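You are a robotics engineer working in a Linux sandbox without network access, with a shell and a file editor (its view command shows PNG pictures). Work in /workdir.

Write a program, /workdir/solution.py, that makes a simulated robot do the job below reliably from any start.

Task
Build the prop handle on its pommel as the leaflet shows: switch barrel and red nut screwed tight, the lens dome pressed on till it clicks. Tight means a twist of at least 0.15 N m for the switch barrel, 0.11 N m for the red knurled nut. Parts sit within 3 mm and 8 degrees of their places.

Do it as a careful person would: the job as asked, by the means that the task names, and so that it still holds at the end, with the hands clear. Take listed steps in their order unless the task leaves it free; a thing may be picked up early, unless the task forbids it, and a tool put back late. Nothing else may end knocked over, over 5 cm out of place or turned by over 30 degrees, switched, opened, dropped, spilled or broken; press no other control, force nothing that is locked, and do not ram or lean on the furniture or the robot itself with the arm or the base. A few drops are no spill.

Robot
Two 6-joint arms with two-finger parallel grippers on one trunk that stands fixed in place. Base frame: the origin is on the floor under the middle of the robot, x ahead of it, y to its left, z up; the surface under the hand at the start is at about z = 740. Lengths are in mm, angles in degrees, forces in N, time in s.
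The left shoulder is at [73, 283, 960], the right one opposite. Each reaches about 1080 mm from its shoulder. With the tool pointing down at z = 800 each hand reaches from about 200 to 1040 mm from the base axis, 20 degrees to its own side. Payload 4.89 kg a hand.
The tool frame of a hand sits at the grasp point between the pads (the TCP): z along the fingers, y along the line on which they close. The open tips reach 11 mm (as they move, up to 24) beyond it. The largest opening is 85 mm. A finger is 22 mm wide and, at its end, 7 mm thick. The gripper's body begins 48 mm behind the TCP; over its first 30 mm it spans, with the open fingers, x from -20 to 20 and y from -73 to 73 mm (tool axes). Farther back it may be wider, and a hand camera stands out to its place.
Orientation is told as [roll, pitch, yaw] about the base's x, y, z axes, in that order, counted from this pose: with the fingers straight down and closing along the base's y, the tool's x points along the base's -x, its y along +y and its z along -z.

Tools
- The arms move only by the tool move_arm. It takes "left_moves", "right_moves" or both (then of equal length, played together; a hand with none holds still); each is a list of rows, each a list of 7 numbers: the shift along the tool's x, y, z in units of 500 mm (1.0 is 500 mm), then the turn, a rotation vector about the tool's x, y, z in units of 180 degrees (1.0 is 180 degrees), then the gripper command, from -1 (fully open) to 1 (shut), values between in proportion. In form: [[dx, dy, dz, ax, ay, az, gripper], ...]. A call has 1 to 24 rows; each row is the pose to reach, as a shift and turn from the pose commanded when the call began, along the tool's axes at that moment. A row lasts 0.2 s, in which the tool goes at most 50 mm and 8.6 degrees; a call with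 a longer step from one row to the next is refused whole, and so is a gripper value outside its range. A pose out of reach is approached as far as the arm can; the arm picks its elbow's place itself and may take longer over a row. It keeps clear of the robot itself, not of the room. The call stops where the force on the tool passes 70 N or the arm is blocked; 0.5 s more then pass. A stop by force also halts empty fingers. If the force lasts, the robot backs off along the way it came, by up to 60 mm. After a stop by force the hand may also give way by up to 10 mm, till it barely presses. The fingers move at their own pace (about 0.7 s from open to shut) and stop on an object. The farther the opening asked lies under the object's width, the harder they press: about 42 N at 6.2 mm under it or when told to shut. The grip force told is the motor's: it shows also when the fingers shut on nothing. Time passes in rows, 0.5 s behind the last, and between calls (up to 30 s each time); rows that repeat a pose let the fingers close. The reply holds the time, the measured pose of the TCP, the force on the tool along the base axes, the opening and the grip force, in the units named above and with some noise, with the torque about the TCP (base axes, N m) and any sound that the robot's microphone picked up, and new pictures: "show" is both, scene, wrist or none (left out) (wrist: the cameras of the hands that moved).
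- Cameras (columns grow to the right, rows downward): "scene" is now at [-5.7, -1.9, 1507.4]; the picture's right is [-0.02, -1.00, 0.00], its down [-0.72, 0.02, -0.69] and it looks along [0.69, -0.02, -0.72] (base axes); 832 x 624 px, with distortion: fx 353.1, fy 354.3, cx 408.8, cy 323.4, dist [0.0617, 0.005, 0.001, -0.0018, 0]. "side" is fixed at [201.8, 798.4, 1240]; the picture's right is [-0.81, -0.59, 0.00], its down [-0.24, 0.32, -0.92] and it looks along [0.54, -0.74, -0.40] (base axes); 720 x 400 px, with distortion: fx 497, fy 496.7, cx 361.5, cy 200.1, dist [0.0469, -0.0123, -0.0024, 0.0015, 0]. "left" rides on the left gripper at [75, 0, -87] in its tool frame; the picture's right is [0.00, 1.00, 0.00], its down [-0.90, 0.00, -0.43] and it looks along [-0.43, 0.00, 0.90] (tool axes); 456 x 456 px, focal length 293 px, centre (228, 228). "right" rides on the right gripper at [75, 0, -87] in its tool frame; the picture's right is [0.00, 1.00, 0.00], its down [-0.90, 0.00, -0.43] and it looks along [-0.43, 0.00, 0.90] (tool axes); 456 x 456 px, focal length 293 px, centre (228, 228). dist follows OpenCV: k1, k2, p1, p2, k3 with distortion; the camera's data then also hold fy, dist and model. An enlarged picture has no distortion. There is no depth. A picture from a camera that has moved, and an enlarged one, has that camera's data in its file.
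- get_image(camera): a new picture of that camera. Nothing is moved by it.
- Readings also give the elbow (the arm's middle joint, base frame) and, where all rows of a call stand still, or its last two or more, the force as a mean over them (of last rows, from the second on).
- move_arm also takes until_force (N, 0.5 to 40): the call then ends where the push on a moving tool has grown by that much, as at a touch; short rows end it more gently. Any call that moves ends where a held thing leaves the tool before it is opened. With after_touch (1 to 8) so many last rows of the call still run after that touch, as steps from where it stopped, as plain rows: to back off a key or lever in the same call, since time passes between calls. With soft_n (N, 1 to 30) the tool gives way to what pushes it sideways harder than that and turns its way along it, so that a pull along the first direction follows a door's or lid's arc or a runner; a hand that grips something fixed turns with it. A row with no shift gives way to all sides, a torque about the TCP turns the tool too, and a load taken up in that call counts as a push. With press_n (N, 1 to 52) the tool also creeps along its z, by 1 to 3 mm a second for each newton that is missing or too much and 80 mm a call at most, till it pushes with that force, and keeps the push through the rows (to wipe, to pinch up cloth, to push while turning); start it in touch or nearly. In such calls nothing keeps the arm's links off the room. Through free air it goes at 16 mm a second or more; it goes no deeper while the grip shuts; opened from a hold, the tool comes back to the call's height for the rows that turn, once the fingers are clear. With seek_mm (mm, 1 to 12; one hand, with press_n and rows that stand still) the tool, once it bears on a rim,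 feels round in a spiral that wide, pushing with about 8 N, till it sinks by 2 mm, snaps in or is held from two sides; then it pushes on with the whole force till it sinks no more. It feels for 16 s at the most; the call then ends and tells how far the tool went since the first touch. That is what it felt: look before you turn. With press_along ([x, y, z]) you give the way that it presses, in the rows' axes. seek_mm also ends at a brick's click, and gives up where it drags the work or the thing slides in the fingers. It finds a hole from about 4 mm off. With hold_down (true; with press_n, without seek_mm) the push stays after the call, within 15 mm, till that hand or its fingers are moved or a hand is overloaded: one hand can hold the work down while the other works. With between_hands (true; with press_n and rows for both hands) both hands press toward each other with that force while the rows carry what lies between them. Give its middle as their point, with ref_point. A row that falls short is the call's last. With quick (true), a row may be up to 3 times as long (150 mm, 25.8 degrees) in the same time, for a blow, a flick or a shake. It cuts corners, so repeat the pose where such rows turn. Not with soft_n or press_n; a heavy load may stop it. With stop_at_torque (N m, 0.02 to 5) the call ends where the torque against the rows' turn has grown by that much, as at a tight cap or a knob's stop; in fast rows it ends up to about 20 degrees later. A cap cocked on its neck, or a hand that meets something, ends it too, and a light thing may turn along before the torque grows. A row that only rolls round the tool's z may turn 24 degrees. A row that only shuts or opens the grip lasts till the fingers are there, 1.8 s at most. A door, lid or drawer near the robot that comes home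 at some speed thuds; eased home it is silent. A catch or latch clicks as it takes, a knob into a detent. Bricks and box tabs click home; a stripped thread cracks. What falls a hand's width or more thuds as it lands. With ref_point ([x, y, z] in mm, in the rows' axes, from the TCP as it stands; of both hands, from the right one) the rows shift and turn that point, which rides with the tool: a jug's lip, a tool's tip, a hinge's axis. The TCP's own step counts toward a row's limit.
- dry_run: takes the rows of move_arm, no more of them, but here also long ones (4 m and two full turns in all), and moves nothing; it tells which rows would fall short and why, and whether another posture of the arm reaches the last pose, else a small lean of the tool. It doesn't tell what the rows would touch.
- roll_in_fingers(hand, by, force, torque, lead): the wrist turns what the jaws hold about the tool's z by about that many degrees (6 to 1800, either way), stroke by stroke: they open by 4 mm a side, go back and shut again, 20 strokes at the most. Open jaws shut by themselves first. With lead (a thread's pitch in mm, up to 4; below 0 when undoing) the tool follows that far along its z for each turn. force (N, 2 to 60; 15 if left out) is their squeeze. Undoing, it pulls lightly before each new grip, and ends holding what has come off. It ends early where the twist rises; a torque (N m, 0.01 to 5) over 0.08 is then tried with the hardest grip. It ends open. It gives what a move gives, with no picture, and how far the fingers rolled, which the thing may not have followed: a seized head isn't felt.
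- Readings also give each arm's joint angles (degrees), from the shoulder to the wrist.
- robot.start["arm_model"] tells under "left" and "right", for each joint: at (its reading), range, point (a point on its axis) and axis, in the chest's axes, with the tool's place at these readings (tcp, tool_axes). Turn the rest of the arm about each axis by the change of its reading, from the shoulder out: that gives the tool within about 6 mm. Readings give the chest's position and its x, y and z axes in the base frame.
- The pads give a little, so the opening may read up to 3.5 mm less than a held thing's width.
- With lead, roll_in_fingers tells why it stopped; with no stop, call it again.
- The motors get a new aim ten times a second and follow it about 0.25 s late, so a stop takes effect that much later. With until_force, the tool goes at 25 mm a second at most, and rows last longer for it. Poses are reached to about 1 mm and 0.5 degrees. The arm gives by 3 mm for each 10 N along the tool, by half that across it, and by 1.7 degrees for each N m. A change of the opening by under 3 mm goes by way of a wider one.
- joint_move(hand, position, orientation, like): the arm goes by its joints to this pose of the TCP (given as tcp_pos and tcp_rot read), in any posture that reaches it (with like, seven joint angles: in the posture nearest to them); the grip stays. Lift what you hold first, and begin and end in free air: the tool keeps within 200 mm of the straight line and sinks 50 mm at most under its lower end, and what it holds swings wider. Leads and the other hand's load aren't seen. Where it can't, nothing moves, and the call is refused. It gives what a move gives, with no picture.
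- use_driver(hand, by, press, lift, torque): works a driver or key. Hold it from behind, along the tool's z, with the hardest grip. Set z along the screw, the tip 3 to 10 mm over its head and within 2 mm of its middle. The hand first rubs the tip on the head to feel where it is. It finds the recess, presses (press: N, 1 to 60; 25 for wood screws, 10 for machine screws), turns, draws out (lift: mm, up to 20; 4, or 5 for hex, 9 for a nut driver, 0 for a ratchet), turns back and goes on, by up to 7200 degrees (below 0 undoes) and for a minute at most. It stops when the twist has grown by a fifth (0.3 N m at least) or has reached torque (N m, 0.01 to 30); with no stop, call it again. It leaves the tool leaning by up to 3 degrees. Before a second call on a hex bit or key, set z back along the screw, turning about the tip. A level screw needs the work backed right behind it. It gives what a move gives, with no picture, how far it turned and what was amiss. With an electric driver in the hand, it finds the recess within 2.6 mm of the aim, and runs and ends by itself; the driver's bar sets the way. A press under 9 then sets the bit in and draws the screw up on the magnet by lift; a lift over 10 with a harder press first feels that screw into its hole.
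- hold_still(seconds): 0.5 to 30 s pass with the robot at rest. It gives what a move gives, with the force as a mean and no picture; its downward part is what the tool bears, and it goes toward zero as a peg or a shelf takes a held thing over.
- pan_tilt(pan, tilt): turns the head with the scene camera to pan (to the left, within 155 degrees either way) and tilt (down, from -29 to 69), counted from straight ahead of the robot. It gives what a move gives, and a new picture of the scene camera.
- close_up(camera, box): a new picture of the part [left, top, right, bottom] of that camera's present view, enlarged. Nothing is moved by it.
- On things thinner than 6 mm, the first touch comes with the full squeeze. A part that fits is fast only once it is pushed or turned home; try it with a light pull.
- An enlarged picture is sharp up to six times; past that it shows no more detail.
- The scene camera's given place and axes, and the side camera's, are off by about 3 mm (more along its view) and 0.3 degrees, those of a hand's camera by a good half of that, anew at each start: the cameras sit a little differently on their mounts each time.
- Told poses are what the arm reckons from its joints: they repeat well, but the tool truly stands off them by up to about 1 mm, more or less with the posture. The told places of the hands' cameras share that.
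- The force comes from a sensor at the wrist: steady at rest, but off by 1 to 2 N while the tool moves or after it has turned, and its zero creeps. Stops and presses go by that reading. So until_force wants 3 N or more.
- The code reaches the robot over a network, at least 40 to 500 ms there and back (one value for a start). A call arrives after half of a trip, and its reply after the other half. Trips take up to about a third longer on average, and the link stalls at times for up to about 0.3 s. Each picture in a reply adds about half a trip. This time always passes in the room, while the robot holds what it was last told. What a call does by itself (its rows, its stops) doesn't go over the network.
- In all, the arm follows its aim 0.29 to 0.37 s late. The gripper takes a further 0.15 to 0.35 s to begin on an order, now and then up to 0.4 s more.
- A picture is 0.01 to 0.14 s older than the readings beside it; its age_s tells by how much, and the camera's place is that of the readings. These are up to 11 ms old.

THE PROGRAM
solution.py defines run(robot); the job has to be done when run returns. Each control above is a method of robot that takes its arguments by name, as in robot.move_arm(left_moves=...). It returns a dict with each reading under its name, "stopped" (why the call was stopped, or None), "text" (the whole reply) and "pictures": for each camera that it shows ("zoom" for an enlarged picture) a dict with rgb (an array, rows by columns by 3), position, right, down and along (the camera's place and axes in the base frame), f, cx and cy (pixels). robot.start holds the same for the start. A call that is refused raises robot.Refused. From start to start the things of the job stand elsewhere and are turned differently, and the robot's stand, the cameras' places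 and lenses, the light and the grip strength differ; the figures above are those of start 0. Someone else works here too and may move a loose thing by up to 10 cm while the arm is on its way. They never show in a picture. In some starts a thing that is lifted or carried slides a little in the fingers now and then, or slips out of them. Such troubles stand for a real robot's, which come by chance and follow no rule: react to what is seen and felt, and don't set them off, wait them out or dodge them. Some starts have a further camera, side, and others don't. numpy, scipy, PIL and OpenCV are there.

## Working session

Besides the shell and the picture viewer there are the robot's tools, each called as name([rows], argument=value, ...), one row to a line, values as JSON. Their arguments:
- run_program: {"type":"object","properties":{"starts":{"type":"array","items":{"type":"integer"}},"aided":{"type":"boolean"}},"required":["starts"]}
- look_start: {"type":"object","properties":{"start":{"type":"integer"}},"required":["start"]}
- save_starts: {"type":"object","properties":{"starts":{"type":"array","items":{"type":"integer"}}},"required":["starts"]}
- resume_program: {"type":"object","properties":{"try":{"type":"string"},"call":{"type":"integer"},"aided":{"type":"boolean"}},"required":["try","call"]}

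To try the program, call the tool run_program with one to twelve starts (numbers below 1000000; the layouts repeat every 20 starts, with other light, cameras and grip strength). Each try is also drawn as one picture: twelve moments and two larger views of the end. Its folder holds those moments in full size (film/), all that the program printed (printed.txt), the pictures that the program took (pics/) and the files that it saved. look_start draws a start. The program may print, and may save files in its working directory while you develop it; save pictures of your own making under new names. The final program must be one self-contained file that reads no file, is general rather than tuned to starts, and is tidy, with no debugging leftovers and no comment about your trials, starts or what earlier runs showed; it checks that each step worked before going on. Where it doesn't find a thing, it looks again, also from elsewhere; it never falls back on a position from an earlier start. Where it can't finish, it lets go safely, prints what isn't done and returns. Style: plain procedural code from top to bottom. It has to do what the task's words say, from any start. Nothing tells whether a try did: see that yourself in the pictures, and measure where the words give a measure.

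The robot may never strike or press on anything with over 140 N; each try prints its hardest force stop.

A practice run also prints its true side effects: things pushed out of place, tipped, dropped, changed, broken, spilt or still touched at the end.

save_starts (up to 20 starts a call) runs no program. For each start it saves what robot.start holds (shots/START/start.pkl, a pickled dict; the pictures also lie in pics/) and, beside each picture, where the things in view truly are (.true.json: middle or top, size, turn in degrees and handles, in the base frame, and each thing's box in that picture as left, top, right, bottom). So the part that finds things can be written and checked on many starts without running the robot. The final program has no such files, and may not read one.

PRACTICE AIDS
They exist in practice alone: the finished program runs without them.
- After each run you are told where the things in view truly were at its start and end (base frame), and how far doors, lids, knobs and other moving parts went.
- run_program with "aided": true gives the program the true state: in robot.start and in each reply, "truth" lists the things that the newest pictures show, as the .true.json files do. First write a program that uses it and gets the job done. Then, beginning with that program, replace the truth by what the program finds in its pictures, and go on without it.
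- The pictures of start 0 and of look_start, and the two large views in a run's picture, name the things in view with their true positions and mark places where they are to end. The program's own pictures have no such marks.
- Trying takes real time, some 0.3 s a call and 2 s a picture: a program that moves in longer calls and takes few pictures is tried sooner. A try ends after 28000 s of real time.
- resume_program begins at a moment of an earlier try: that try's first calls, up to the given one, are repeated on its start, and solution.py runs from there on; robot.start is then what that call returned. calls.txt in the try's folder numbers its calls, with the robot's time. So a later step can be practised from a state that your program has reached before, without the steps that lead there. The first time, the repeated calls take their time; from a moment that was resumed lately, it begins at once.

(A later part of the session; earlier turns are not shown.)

```bash
cd /workdir && wc -l src/*.py && cat src/a_base.py src/b_vision.py
```

```text
  264 src/a_base.py
  333 src/b_vision.py
  306 src/c_motion.py
  172 src/d_look.py
  232 src/e_handle.py
  244 src/f_fasten.py
   69 src/g_run.py
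 1620 total
"""Builds the prop handle on its pommel, by sight and by feel.

Lengths are in mm and angles in degrees. Poses are 4 x 4 matrices in the base frame. A part's
frame sits in the middle of its body, with z along its bore and x towards its lug or switch.
"""
from functools import partial
from itertools import product

import cv2
import numpy as np
from numpy.lib.stride_tricks import sliding_window_view
from numpy.linalg import det, inv, norm
from scipy.ndimage import gaussian_filter1d
from scipy.sparse.csgraph import dijkstra
from scipy.spatial.transform import Rotation

COLLAR, LEATHER, BRASS, GUARD = "belt collar", "leather grip ring", "brass spacer", "blue guard"
BARREL, GREEN, NECK, WHITE = "switch barrel", "green light ring", "finned neck", "white ring"
EMITTER, NUT, DOME = "flared emitter", "red knurled nut", "lens dome"
ORDER = [COLLAR, LEATHER, BRASS, LEATHER, BRASS, LEATHER, BRASS, LEATHER, GUARD,
         BARREL, GREEN, NECK, WHITE, EMITTER, NUT, DOME]

# band: the heights between which the fingers hold the part; tint: its colour over its brightness.
PARTS = {
    COLLAR: dict(radius=17.75, height=10, bevel=(0.55, 0.8), band=(-5, 5), tint=(1, 1, 1)),
    LEATHER: dict(radius=16.5, height=18, bevel=(0.8, 1.2), band=(-7, 9), tint=(1.45, 0.85, 0.7)),
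    BRASS: dict(radius=17.5, height=8, bevel=(0.55, 0.8), band=(-4, 4), tint=(1.5, 1.07, 0.43)),
    GUARD: dict(radius=25, height=8, bevel=(1.5, 1.6), band=(-4, 3.5), tint=(0.4, 0.8, 1.8)),
    BARREL: dict(radius=17.75, height=40, bevel=(0.95, 0.95), band=(24, 91), tint=(1, 1, 1)),
    GREEN: dict(radius=17, height=9, bevel=(0.55, 0.8), band=(-4.5, 4.5), tint=(0.35, 1.7, 0.95)),
    NECK: dict(radius=17, height=14, bevel=(0.1, 0.1), band=(-7, 7), tint=(1, 1, 1)),
    WHITE: dict(radius=14.5, height=8, bevel=(0.6, 0.7), band=(-4, 4), tint=(1, 1, 1)),
    EMITTER: dict(radius=21, height=18, bevel=(0.55, 1), band=(-1.5, 9), tint=(1, 1, 1)),
    NUT: dict(radius=14.25, height=12, bevel=(0.45, 0.9), band=(-6, 6), tint=(2.4, 0.3, 0.3)),
    DOME: dict(radius=10.5, height=17, bevel=(0, 0), band=(-8.5, -1), tint=(0.35, 1.7, 0.95)),
}
ONE_WAY_UP = BARREL, EMITTER, DOME
FACING = {COLLAR: -86, BARREL: 166}      # the lug's and the switch's way as they go on, to end as on the leaflet
FRONT = 180                              # the switch's way once the barrel is tight
LEAD_IN = {BARREL: 6, NUT: 15, DOME: 8}  # how far these slide over the rod's tip before they bear on it
STROKES = {BARREL: 5, NUT: 9}            # strokes of the wrist that take these down their whole thread
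TIGHT = {BARREL: 0.15, NUT: 0.11}        # N m, the least twist that counts as tight
PITCH = 1.25
THREAD_TURN = 4 * 360                    # the barrel's turn from the start of its thread to its seat
ROD_RADIUS = 3.95
BARREL_TIP = 91                          # the tip of the barrel's own rod, in the barrel's frame

TABLE_HEIGHT = 740

# Heights over the table, and the board's outline round the holder.
BOARD_TOP, HOLDER_TOP, POMMEL_TOP, ROD_TIP = 11, 29.4, 35, 159.2
BOARD_X, BOARD_Y = (-180, 98), 360
TABLE_X, TABLE_Y = (-238, 500), 627
LEAFLET_WIDTH, LEAFLET_HEIGHT, LEAFLET_LEAN = 422, 302, 26.8

X, Y, Z = np.eye(3)
DOWN = np.diag([-1.0, 1.0, -1.0])
SIDE = {"left": 1, "right": -1}
OPEN, SHUT = 85, 0

rig = {}        # the robot, its last readings, and what is known of its hands and cameras
world = {}      # what has been seen on the table, and what has been built
rng = np.random.default_rng(0)


# ---------------------------------------------------------------- geometry

def unit(v):
    v = np.asarray(v, float)
    return v / np.maximum(norm(v, axis=-1, keepdims=True), 1e-12)


def turn(vector):
    return Rotation.from_rotvec(np.radians(vector)).as_matrix()


def about(axis, angles):
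    return turn(np.multiply.outer(angles, axis))


def frame(position=(0, 0, 0), axes=np.eye(3)):
    shape = np.broadcast_shapes(np.shape(position)[:-1], np.shape(axes)[:-2])
    pose = np.zeros(shape + (4, 4))
    pose[..., :3, :3], pose[..., :3, 3], pose[..., 3, 3] = axes, position, 1
    return pose


def place(pose):
    return pose[..., :3, 3]


def apply(pose, points):
    offset = place(pose) if pose.ndim == 2 else place(pose)[..., None, :]
    return np.asarray(points, float) @ np.swapaxes(pose[..., :3, :3], -1, -2) + offset


def raised(pose, height):
    return frame(np.multiply.outer(height, Z)) @ pose


def swung(pose, centre, angles):
    """The pose turned about the vertical through a point."""
    return frame(centre, about(Z, angles)) @ frame(-centre) @ pose


def wrap(angle):
    return (angle + 180) % 360 - 180


def yaw(pose):
    return np.degrees(np.arctan2(pose[..., 1, 0], pose[..., 0, 0]))


def tilt(pose):
    return np.degrees(np.arccos(np.clip(pose[..., 2, 2], -1, 1)))


def angle_between(a, b):
    trace = (a[..., :3, :3] * b[..., :3, :3]).sum((-1, -2))
    return np.degrees(np.arccos(np.clip((trace - 1) / 2, -1, 1)))


def upright(pose):
    return frame(place(pose), about(Z, yaw(pose)))


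def box(pose, low, high):
    """A solid: the way into its frame, its half sizes and the rounding of its upright edges."""
    return inv(pose @ frame(np.add(low, high) / 2)), np.subtract(high, low) / 2, 0


def cylinder(pose, radius, low, high):
    return box(pose, (-radius, -radius, low), (radius, radius, high))[:2] + (radius,)


def distance(points, solids):
    """Signed distance from each point to the nearest solid."""
    flat = np.reshape(points, (-1, 3)).T.astype(np.float32)
    nearest = np.full(flat.shape[1], 1e4, np.float32)
    for inward, half, rounding in solids:
        inward = inward.astype(np.float32)
        x, y, z = np.abs(inward[:3, :3] @ flat + inward[:3, 3:]) - half[:, None].astype(np.float32)
        side = corner_distance(x + rounding, y + rounding) - rounding
        nearest = np.minimum(nearest, corner_distance(side, z))
    return nearest.reshape(np.shape(points)[:-1])


def corner_distance(a, b):
    return np.sqrt(np.maximum(a, 0) ** 2 + np.maximum(b, 0) ** 2) + np.minimum(np.maximum(a, b), 0)


# ---------------------------------------------------------------- shapes
# An outline is an array of rows [point, direction] along the edges that show from a viewpoint.

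def arc(radius, height, step, start=-np.pi, end=np.pi, x=0):
    count = round(radius * (end - start) / step)
    a = start + (np.arange(count) + 0.5) * (end - start) / max(count, 1)
    c, s = np.cos(a), np.sin(a)
    return np.stack([x + radius * c, radius * s, height + 0 * a, -s, c, 0 * a], 1)


def lines(corners, step):
    corners, edges = np.asarray(corners, float), []
    for a, b in zip(corners, corners[1:]):
        count = round(norm(b - a) / step)
        s = (np.arange(count)[:, None] + 0.5) / max(count, 1)
        edges.append(np.hstack([a + s * (b - a), unit(b - a) + 0 * s]))
    return np.vstack(edges)


def lathe(profile, eye, step, crease=0.4):
    """Outline of a convex turned body, from its (radius, height) profile going upward."""
    r, h = np.array([(0, profile[0][1]), *profile, (0, profile[-1][1])], float).T
    out, up, towards = np.diff(h), -np.diff(r), np.arctan2(eye[1], eye[0])
    limit = (out * r[:-1] - up * (eye[2] - h[:-1])) / np.maximum(out * np.hypot(*eye[:2]), 1e-9)
    shown = np.arccos(np.clip(limit, -1, 1))
    sharp = np.abs(np.diff(np.arctan2(up, out))) > crease
    edges = []
    for k in range(1, len(r) - 1):
        least, most = sorted(shown[k - 1:k + 1])
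        for a, b in [(-most, most)] if sharp[k - 1] else [(least, most), (-most, -least)]:
            edges.append(arc(r[k], h[k], step, towards + a, towards + b))
    for k, sign in product(np.flatnonzero(np.abs(limit) < 1), (1, -1)):
        a = towards + sign * shown[k]
        edges.append(lines([(r[j] * np.cos(a), r[j] * np.sin(a), h[j]) for j in (k, k + 1)], step))
    return np.vstack(edges)


def body_profile(kind):
    radius, top, (inset, drop) = PARTS[kind]["radius"], PARTS[kind]["height"] / 2, PARTS[kind]["bevel"]
    if kind == DOME:
        return [(radius, -top), (radius, -0.7), (10.2, 1.9), (8.05, 6.05), (4.9, 7.8), (0.5, top)]
    foot = [(13.55, -top), (radius, 0)] if kind == EMITTER else [(radius - inset, -top), (radius, drop - top)]
    return foot + [(radius, top - drop), (radius - inset, top)]


def rod_outline(eye, step=0.4, low=-9, tip=0):
    edges = lathe([(ROD_RADIUS, low), (ROD_RADIUS, tip - 2.15), (3.05, tip)], eye, step)
    return edges[edges[:, 2] > low]


def marker_outline(kind, eye, step=0.6):
    """The collar's lug or the barrel's switch."""
    if kind == COLLAR:
        z = 2.8 * np.sign(eye[2])
        rim = lines([(17, 6.75, z), (30.5, 6.75, z), (30.5, -6.75, z), (17, -6.75, z)], step)
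        return np.vstack([rim, arc(3.6, z, step, x=24.25)])
    plate = [(21, s * 7.85, z) for s, z in ((1, 15.6), (1, -10.6), (-1, -10.6), (-1, 15.6), (1, 15.6))]
    return np.vstack([lines(plate, step), arc(4.5, 22.2, step, x=2.5)[:, [2, 1, 0, 5, 4, 3]]])


def part_outline(kind, eye, step=1.2, marker=False):
    radius, top, face = PARTS[kind]["radius"], PARTS[kind]["height"] / 2, np.sign(eye[2])
    towards = np.arctan2(eye[1], eye[0])
    edges = [lathe(body_profile(kind), eye, step, crease=1 if kind == DOME else 0.4)]
    if face < 0 or kind not in (BARREL, DOME):
        mouth, bore = (5.1, 4.3) if kind in (BARREL, NUT, DOME) else (5.35, 4.5)
        edges += [arc(mouth, face * top, 0.6 * step), arc(bore, face * (top - 0.85), 0.6 * step)]
    if kind in (BARREL, DOME):
        edges.append(arc(radius, -0.7 if kind == DOME else -4.5, step, towards - 1.3, towards + 1.3))
    standing_out = [marker_outline(kind, eye)] if marker else []
    if kind == BARREL:
        standing_out += [rod_outline(eye, step, top, BARREL_TIP), arc(3.05, BARREL_TIP, 0.3 * step)]
    for extra in standing_out:
        sight = extra[:, :3] + np.geomspace(1, 60, 14)[:, None, None] * unit(eye - extra[:, :3])
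        edges.append(extra[distance(sight, [cylinder(frame(), radius - 1, 1 - top, top - 1)]).min(0) > 0])
    return np.vstack(edges)


def board_outline(eye):
    near, far = BOARD_X
    octagon = about(Z, np.arange(0, 361, 45)) @ (45, 0, HOLDER_TOP)
    top = [(x, s * BOARD_Y, BOARD_TOP) for x, s in ((near, 1), (far, 1), (far, -1), (near, -1), (near, 1))]
    return np.vstack([lines(octagon, 1), lines(top, 5), lines([(near, BOARD_Y, 0), (near, -BOARD_Y, 0)], 5)])


def leaflet_corners():
    top = about(Y, LEAFLET_LEAN) @ Z * LEAFLET_HEIGHT
    half = Y * LEAFLET_WIDTH / 2
    return np.array([top - half, -half, half, top + half])


def hull(kind):
    """Points that span the round surface of a part."""
    rims = body_profile(kind) + [(ROD_RADIUS, BARREL_TIP)] * (kind == BARREL)
    return np.vstack([arc(r, h, r * np.pi / 8)[:, :3] for r, h in rims])


def width(kind):
    """How wide a part is between the fingers; the barrel is carried by its rod."""
    return 2 * (ROD_RADIUS if kind == BARREL else PARTS[kind]["radius"])


def part_solids(kind, pose, margin=0):
    top = PARTS[kind]["height"] / 2 + margin
    solids = [cylinder(pose, PARTS[kind]["radius"] + margin, -top, top)]
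    if kind == COLLAR:
        solids.append(box(pose, np.subtract((0, -6.75, -3), margin), np.add((30.5, 6.75, 3), margin)))
    if kind == BARREL:
        solids.append(box(pose, np.subtract((0, -8, -11), margin), np.add((22.5, 8, 16), margin)))
        solids.append(cylinder(pose, ROD_RADIUS + 2 * margin, 0, BARREL_TIP + margin))
    return solids


# ---------------------------------------------------------------- fitting outlines to pictures

def make_view(rgb, camera, f, centre):
    """A pinhole picture with its colour gradients, scaled by the picture's own grain."""
    tone = cv2.GaussianBlur(np.sqrt(rgb.astype(np.float32) + 8), (0, 0), 0.9)
    tone = 1.5 * tone - 0.5 * tone.mean(2, keepdims=True)
    gx, gy = cv2.Sobel(tone, -1, 1, 0), cv2.Sobel(tone, -1, 0, 1)
    grain = np.median(norm(np.hypot(gx[::3, ::3], gy[::3, ::3]), axis=2)) + 0.05
    return dict(rgb=rgb, camera=camera, f=f, centre=np.subtract(centre, 0.5), gx=gx / grain, gy=gy / grain,
                grey=np.median(rgb[::4, ::4], (0, 1)) + 1)


def project(view, points):
    local = apply(inv(view["camera"]), points)
    return view["centre"] + view["f"] * local[..., :2] / np.maximum(local[..., 2:], 1)


def sample(image, pixels):
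    pixels = np.asarray(pixels, np.float32)
    return cv2.remap(image, pixels[..., 0], pixels[..., 1], cv2.INTER_LINEAR, borderMode=cv2.BORDER_REPLICATE)


def sight_axes(view, point):
    """Axes with z along the line of sight to a point and x level."""
    along = unit(point - place(view["camera"]))
    across = unit(np.cross(along, Z + 1e-6 * X))
    return np.column_stack([across, np.cross(along, across), along])


def edge_table(view, points, directions, reach):
    """For each outline point and each shift across the outline: the nearest picture edge and its strength."""
    pixels = project(view, points)
    tangent = unit(project(view, points + 0.1 * directions) - pixels)[:, None]
    normal = tangent[..., ::-1] * (1, -1)
    shifts = np.arange(-reach - 1, reach + 2.0)
    probe = pixels[:, None] + shifts[:, None] * normal
    gx, gy = (sum(sample(view[g], probe + k * tangent) for k in (-2, 0, 2)) / 3 for g in ("gx", "gy"))
    across, along = (norm(gx * d[..., :1] + gy * d[..., 1:], axis=2) for d in (normal, tangent))
    a, b, c = across[:, :-2], across[:, 1:-1], across[:, 2:]
    peak = (b > a) & (b >= c) & (b > 1.5) & (along[:, 1:-1] < 0.5 * b)
    offset = np.where(peak, shifts[1:-1] + 0.5 * (a - c) / np.minimum(a - 2 * b + c, -1e-6), 0)
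    strength = np.where(peak, b * b / (b * b + 9), 0)
    index = np.arange(b.shape[1])
    before = np.maximum.accumulate(np.where(peak, index, -9999), 1)
    after = np.minimum.accumulate(np.where(peak, index, 9999)[:, ::-1], 1)[:, ::-1]
    nearest = np.clip(np.where(index - before < after - index, before, after), 0, index[-1])
    return normal[:, 0], np.take_along_axis(offset, nearest, 1), np.take_along_axis(strength, nearest, 1)


def match_edges(shifts, offset, strength, width):
    """How far each shifted outline point is from its nearest edge, and the weight of that match."""
    rows, reach = np.arange(len(offset)), offset.shape[1] // 2
    columns = np.clip(np.rint(shifts).astype(int) + reach, 0, 2 * reach)
    miss = offset[rows, columns] - shifts
    return miss, strength[rows, columns] * np.exp(-0.5 * (miss / width) ** 2)


def fit(outline, views, guess, spread, axes=np.eye(3), rounds=3, tries=30):
    """The pose that lays an outline on the edges in the views, and the share of it that lies on edges.

    spread: how far the guess may be off, along and about the three axes.
    """
    basis = np.kron(np.eye(2), axes.T) * np.array(spread)[:, None]
    state, pose = np.zeros(6), guess
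    for width in [*0.45 ** np.arange(rounds - 1), 0.1]:
        seen = []
        for view in views:
            edges = outline(apply(inv(pose), place(view["camera"])))
            points, directions = apply(pose, edges[:, :3]), edges[:, 3:] @ pose[:3, :3].T
            pixels = project(view, points)
            motion = basis[:, None, :3] + np.cross(np.radians(basis[:, None, 3:]), points - place(pose))
            flow = (project(view, points + 0.001 * motion) - pixels) * 1000
            inside = ((pixels > 2) & (pixels < np.subtract(view["rgb"].shape[1::-1], 3))).all(1)
            if inside.sum() > max(5, 0.4 * len(inside)):
                seen.append((view, points[inside], directions[inside], flow[:, inside]))
        if not seen:
            return pose, 0.0
        size = width * np.sqrt(np.mean([(flow ** 2).sum(0).mean() for *_, flow in seen]))
        tables = []
        for view, points, directions, flow in seen:
            normal, *table = edge_table(view, points, directions, int(np.clip(3 * size + 4, 6, 110)))
            tables.append([normal, (flow * normal).sum(2).T, *table])
        normal, slope, offset, strength = map(np.concatenate, zip(*tables))
        squares = (slope[:, :, None] * slope[:, None]).reshape(-1, 36)
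        steps = np.vstack([np.zeros(6), rng.normal(size=(tries - 1, 6)) * width])
        for k in range(14):
            blur = np.geomspace(1.5, max(1.5, 0.6 * size), tries)[:, None] ** max(0, 1 - k / 10)
            miss, weight = match_edges(steps @ slope.T, offset, strength, blur)
            pull = blur ** 2 * len(slope) / 100
            stiffness = (weight @ squares).reshape(-1, 6, 6) + pull[..., None] * np.eye(6)
            load = (weight * miss) @ slope - pull * (state + steps)
            steps += np.linalg.solve(stiffness, load[..., None])[..., 0]
        weight = match_edges(steps @ slope.T, offset, strength, 1)[1]
        best = np.argmax(weight.mean(1) - 0.005 * ((state + steps) ** 2).sum(1))
        state = state + steps[best]
        change = state @ basis
        pose = frame(place(guess) + change[:3], turn(change[3:]) @ guess[:3, :3])
    return pose, np.sqrt(abs(det(normal.T * weight[best] @ normal)) / (det(normal.T @ normal) + 1))


def best_of(results):
    return max(results, key=lambda result: result[1])


def search(outline, views, guess, slack):
    """Fits an upright outline from guesses farther and farther out, until one fits well."""
    fit_from, results = partial(fit, outline, views, spread=(2, 2, 2, 0.1, 0.1, 0), rounds=4, tries=60), []
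    for shift in sorted(product(range(-slack, slack + 1, 6), repeat=3), key=norm):
        results.append(fit_from(frame(shift) @ guess))
        if results[-1][1] > 0.5:
            break
    return best_of(results + [fit_from(best_of(results)[0])])


# ---------------------------------------------------------------- recognising parts

def colours(view, points):
    """The picture's colours at a table of points, over its own middle grey."""
    return (sample(view["rgb"], project(view, points)) + 4.0) / (view["grey"] + 4)


def tint_match(view, kind, points):
    """How well the picture has a part's colour at these points, from 0 to 1."""
    colour = colours(view, points[None])[0]
    brightness = colour.mean(1)
    seen, wanted = colour / brightness[:, None] - 1, np.subtract(PARTS[kind]["tint"], 1)
    depth = np.clip(seen @ wanted / (wanted @ wanted + 1e-9), 0.65, 1.4)
    match = 1 / (1 + (norm(seen - depth[:, None] * wanted, axis=1) / (0.2 + 0.1 * norm(wanted) ** 2)) ** 4)
    darkest, brightest = {NECK: (0, 0.9), WHITE: (0.9, 99)}.get(kind, (0, 99))
    return np.mean(match * np.where((brightness > darkest) & (brightness < brightest), 1, 0.5))


def likely_kinds(view, point, kinds):
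    """Those of the kinds whose colour shows round a point."""
    disc = point + np.vstack([arc(radius, 0, 2)[:, :3] for radius in (3, 6, 9)])
    return [kind for kind in dict.fromkeys(kinds) if kind == BARREL or tint_match(view, kind, disc) > 0.25]


def close_by(view, point):
    return norm(point - place(view["camera"])) < 300


def off_board(point):
    """How far outside the board's outline a point lies; below zero inside it."""
    x, y, _ = apply(inv(world["board"]), point)
    return max(BOARD_X[0] - x, x - BOARD_X[1], abs(y) - BOARD_Y)


def edge_maps(view, point, half):
    """Edge strength round a point for eight directions, at one pixel to the mm."""
    scale = view["f"] / norm(point - place(view["camera"]))
    rows, columns = np.mgrid[-half:half + 1, -half:half + 1]
    plane = apply(frame(point, sight_axes(view, point)), np.dstack([columns, rows, 0 * rows]))
    patch = sample(cv2.GaussianBlur(view["rgb"], (0, 0), 0.3 * scale), project(view, plane))
    patch = make_view(patch, frame(), 1, (0, 0))
    channel = np.hypot(patch["gx"], patch["gy"]).argmax(2)[..., None]
    gx, gy = (np.take_along_axis(patch[g], channel, 2)[..., 0] for g in ("gx", "gy"))
    usual, strong = np.percentile(np.hypot(gx, gy)[half - 40:half + 40, half - 40:half + 40], (50, 99))
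    level = max(usual, strong / 25, 0.01)
    thin = cv2.Canny(*(np.clip(g * 20 / level, -2e4, 2e4).astype(np.int16) for g in (gx, gy)), 20, 30, L2gradient=True)
    strength = thin * (1 - 1 / (1 + (gx ** 2 + gy ** 2) / (3 * level) ** 2))
    maps = [strength * np.maximum(0, -np.cos(2 * np.arctan2(gy, gx) - k * np.pi / 4)) ** 2 for k in range(8)]
    return np.array([cv2.blur(cv2.dilate(m, np.ones((3, 3))), (3, 3)) for m in maps]).astype(np.uint8)


def rough_poses(view, kind, near, slack):
    """Slides a part's outline, in every attitude, over the picture: the best upright pose and some others.

    The dome looks much alike from all sides, so it gets poses all round.
    """
    half = slack + (130 if kind == BARREL else 40)
    windows = sliding_window_view(edge_maps(view, near, half), (2 * slack + 1,) * 2, (1, 2))[..., ::2, ::2]
    axes, depth = sight_axes(view, near), norm(near - place(view["camera"]))
    level = np.degrees(np.arccos(axes[2, 2]))
    spins = np.arange(0, 360, 4 if kind == BARREL else 15)
    found = []
    for lean in np.arange(level % 12, 180, 12):
        if lean < min(level, 84) and kind not in ONE_WAY_UP:
            continue
        edges = part_outline(kind, about(X, -lean) @ (0, 0, -depth), 3)
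        ends = [(edges[:, :3] + k * edges[:, 3:]) @ about(X, lean).T for k in (0, 0.1)]
        spot, ahead = (np.outer(np.exp(1j * np.radians(spins)), p @ (1, 1j, 0) / (1 + p[:, 2] / depth)) for p in ends)
        direction = np.rint(np.angle(ahead - spot) * 8 / np.pi).astype(int) % 8
        row, column = (np.clip(np.rint(v).astype(int) + half - slack, 0, 2 * (half - slack))
                       for v in (spot.imag, spot.real))
        for spin, votes in zip(spins, windows[direction, row, column].sum(1, np.uint16)):
            y, x = np.multiply(np.unravel_index(votes.argmax(), votes.shape), 2) - slack
            found.append((votes.max() / len(edges), lean, spin, x, y, 0))
    found = np.array(found)
    poses = frame(near, axes) @ frame(found[:, 3:], about(Z, found[:, 2]) @ about(X, found[:, 1]))
    chosen = [poses[tilt(poses).argmin()]]
    found[(tilt(poses) > 112) & (kind == BARREL), 0] = 0
    on_side = poses[np.argmax(found[:, 0] * (np.abs(tilt(poses) - 90) < 9))]
    count, apart = (26, 30) if kind == DOME else (6 if close_by(view, near) else 2, 14)
    for _ in range(count):
        alike = poses[:, :3, 2] @ chosen[-1][:3, 2]
        found[(alike if kind in ONE_WAY_UP else np.abs(alike)) > np.cos(np.radians(apart)), 0] = 0
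        chosen.append(poses[found[:, 0].argmax()])
    return chosen + [on_side]


def settled(view, kind, pose):
    """Slides a pose along the line of sight until the part rests on the holder, the board or the table."""
    points = apply(pose, hull(kind))
    lowest = points[:, 2].min()
    foot = points[points[:, 2] < lowest + 0.5].mean(0)
    ray = place(pose) - place(view["camera"])
    shifts = []
    for level in (HOLDER_TOP, BOARD_TOP, 0):
        shift = ray * (world["board"][2, 3] + level - lowest) / ray[2]
        on_holder, outside = norm((foot + shift - place(world["board"]))[:2]) < 45, off_board(foot + shift)
        if {HOLDER_TOP: on_holder, BOARD_TOP: outside < 3, 0: outside > 3}[level]:
            shifts.append(shift)
    shift = min(shifts, key=norm, default=np.zeros(3))
    return frame(shift) @ pose if norm(shift) < 0.06 * norm(ray) - 4 else pose


def can_rest(kind, pose):
    """Whether a tilted part can stay so: on its side, on its head, or propped on the board's edge."""
    outside = off_board(place(pose))
    if kind == DOME:
        outward = off_board(place(pose) + unit(pose[:3, 2] * (1, 1, 0))) - outside
        return tilt(pose) > 82 or outward > 0.7 and 0 < outside < 18
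    return kind == BARREL or -10 < outside < 28 or abs(tilt(pose) - 90) < 8 or tilt(pose) > 172


def find_marker(view, kind, pose):
    """Turns a pose about its own axis until x points at the lug or the switch; also tells how well that shows."""
    found, score = find_switch(view, pose) if kind == BARREL else best_of(
        fit(partial(marker_outline, kind), [view], guess, (0.1, 0.1, 0.2, 0, 0, 7), pose[:3, :3], 2, 10)
        for guess in pose @ frame(axes=about(Z, np.arange(0, 360, 20))))
    return frame(place(pose), found[:3, :3]), score


def find_switch(view, pose):
    """The turn of the barrel at which its red button and the top of its brass plate lie on those colours."""
    guesses = pose @ frame(axes=about(Z, np.arange(0, 360, 2)))
    button = list(product([22], (-3, -1, 1, 3), (0, 2.5, 5)))
    plate = list(product((18.7, 20.3), np.linspace(-7.5, 7.5, 8), [15.6]))
    (r, g, b), (red, green, blue) = (colours(view, apply(guesses, points)).T for points in (button, plate))
    redness = np.clip(2 * r / np.maximum(g, b) - 2.8, 0, 1).mean(0)
    yellowness = np.clip(3 * np.minimum(red, green) / blue - 3.3, 0, 1).mean(0)
    facing = unit(apply(inv(guesses), [place(view["camera"])])[:, 0, :2] - (21, 0))[:, 0]
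    score = gaussian_filter1d(np.sqrt(redness * (0.15 + 0.85 * yellowness)) * (facing > -0.25), 3, mode="wrap")
    return guesses[score.argmax()], 0.7 * score.max()


def recognise(view, kind, near, slack):
    """The pose in which a part of this kind best explains the picture round a point, and how well it does."""
    outline, axes, results = partial(part_outline, kind), sight_axes(view, near), []
    for pose in rough_poses(view, kind, near, slack):
        freedom = 0 if not results else 10 if kind == DOME else 6
        for _ in range(2 if kind == DOME else 1):
            pose, score = fit(outline, [view], pose, (1.5, 1.5, 6, freedom, freedom, freedom), axes, tries=16)
        if tilt(pose) > 90 and kind not in ONE_WAY_UP:
            pose = pose @ frame(axes=about(X, 180))
        pose = settled(view, kind, upright(pose) if tilt(pose) < 6 else pose)
        if kind == COLLAR and score > 0.3:
            pose, lug = find_marker(view, kind, pose)
            score = 0.65 * score + 0.35 * lug
        score -= 0 if tilt(pose) < 6 else 0.04 if can_rest(kind, pose) else 0.16 if kind == DOME else 0.12
        side_on, face_on = norm(pose[:3, 2] @ axes[:, :2]), abs(pose[:3, 2] @ axes[:, 2])
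        score *= min(1, {BARREL: 0.5 + 1.5 * side_on, DOME: 1}.get(kind, 0.65 + PARTS[kind]["height"] / 70 + face_on))
        colour = tint_match(view, kind, apply(pose, 0.6 * hull(kind)))
        results.append((pose, score * min(1, (0.55 if close_by(view, near) else 0.2) + 1.2 * colour)))
    return best_of(results)


def running_median(image, axis, reach=36):
    index = np.arange(image.shape[axis])
    return np.median([image.take(index + k, axis, mode="clip") for k in range(-reach, reach + 1, 6)], 0)


def busy_spots(view):
    """Points just over the table where something stands out from the board and the table top."""
    board = world["board"]
    xs, ys = np.mgrid[TABLE_X[0] - 20:TABLE_X[1]:2, -TABLE_Y:TABLE_Y:2]
    grid = apply(board, np.dstack([xs, ys, 0 * xs + 16]))
    pixels = project(view, grid)
    tone = cv2.GaussianBlur(np.log(sample(view["rgb"], pixels) + np.float32(15)), (0, 0), 0.7)
    tone = 2.5 * tone - 1.5 * tone.mean(2, keepdims=True)
    contrast = np.min([norm(tone - running_median(tone, axis), axis=2) for axis in (0, 1)], 0)
    free = np.zeros(view["rgb"].shape[:2], np.uint8)
    free[8:-8, 8:-8] = 1
    known = [apply(world["leaflet"], leaflet_corners() * (1.1, 1.05, 1.05) - 12 * X)]
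    for radius, top in ((48, HOLDER_TOP + 1), (20, stack_top() - board[2, 3]), (6, rod_tip()[2] - board[2, 3])):
        known.append(apply(board, np.vstack([arc(radius, height, 3)[:, :3] for height in (BOARD_TOP, top)])))
    for points in known:
        cv2.fillConvexPoly(free, cv2.convexHull(np.clip(project(view, points), -3e4, 3e4).astype(np.int32)), 0)
    density = cv2.GaussianBlur(np.clip(contrast * 5 - 0.5, 0, 1) * sample(free, pixels), (0, 0), 6)
    peaks = (density == cv2.dilate(density, np.ones((11, 11)))) & (density > 0.12)
    return grid[peaks][np.argsort(-density[peaks])][:26]


def in_line_with_stack(view, point):
    axis = apply(world["board"], np.outer(np.linspace(HOLDER_TOP, stack_top() - world["board"][2, 3], 40), Z))
    return norm((axis - point) @ sight_axes(view, point)[:, :2], axis=1).min() < 12


def find_parts(view, kinds):
    """Looks for loose parts of these kinds. Each place and each part goes to its most convincing sighting."""
    fresh, round_holder = [], apply(world["board"], arc(36, HOLDER_TOP + 5, 24)[:, :3])
    for spot in [*busy_spots(view), *(round_holder if world["setbacks"] > 1 else [])]:
        for kind in likely_kinds(view, spot, kinds):
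            pose, score = recognise(view, kind, spot + 12 * Z * (kind == BARREL), 24 if kind == BARREL else 14)
            score -= 0.2 * sum(k == kind and norm(point - place(pose)) < 20 for k, point in world["absent"])
            if score > 0.3 and not in_line_with_stack(view, place(pose)):
                fresh.append(dict(kind=kind, pose=pose, score=score))
    known, world["loose"] = world["loose"], []
    for sightings, wanted in ((fresh + known, still_loose()), (fresh, [kind for kind in kinds if kind != BARREL])):
        for part in sorted(sightings, key=lambda part: -part["score"]):
            across = sight_axes(view, place(part["pose"]))[:, :2]
            apart = all(norm(place(part["pose"] - taken["pose"]) @ across) > 18 for taken in world["loose"])
            if apart and part["kind"] in wanted:
                wanted.remove(part["kind"])
                world["loose"].append(part)


def still_loose():
    return ORDER[len(world["built"]):]


def stack_top():
    return place(world["board"])[2] + POMMEL_TOP + sum(PARTS[kind]["height"] for kind, _ in world["built"])


def rod_tip():
    for kind, pose in world["built"]:
        if kind == BARREL:
            return place(pose) + BARREL_TIP * Z
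    return place(world["board"]) + ROD_TIP * Z
```

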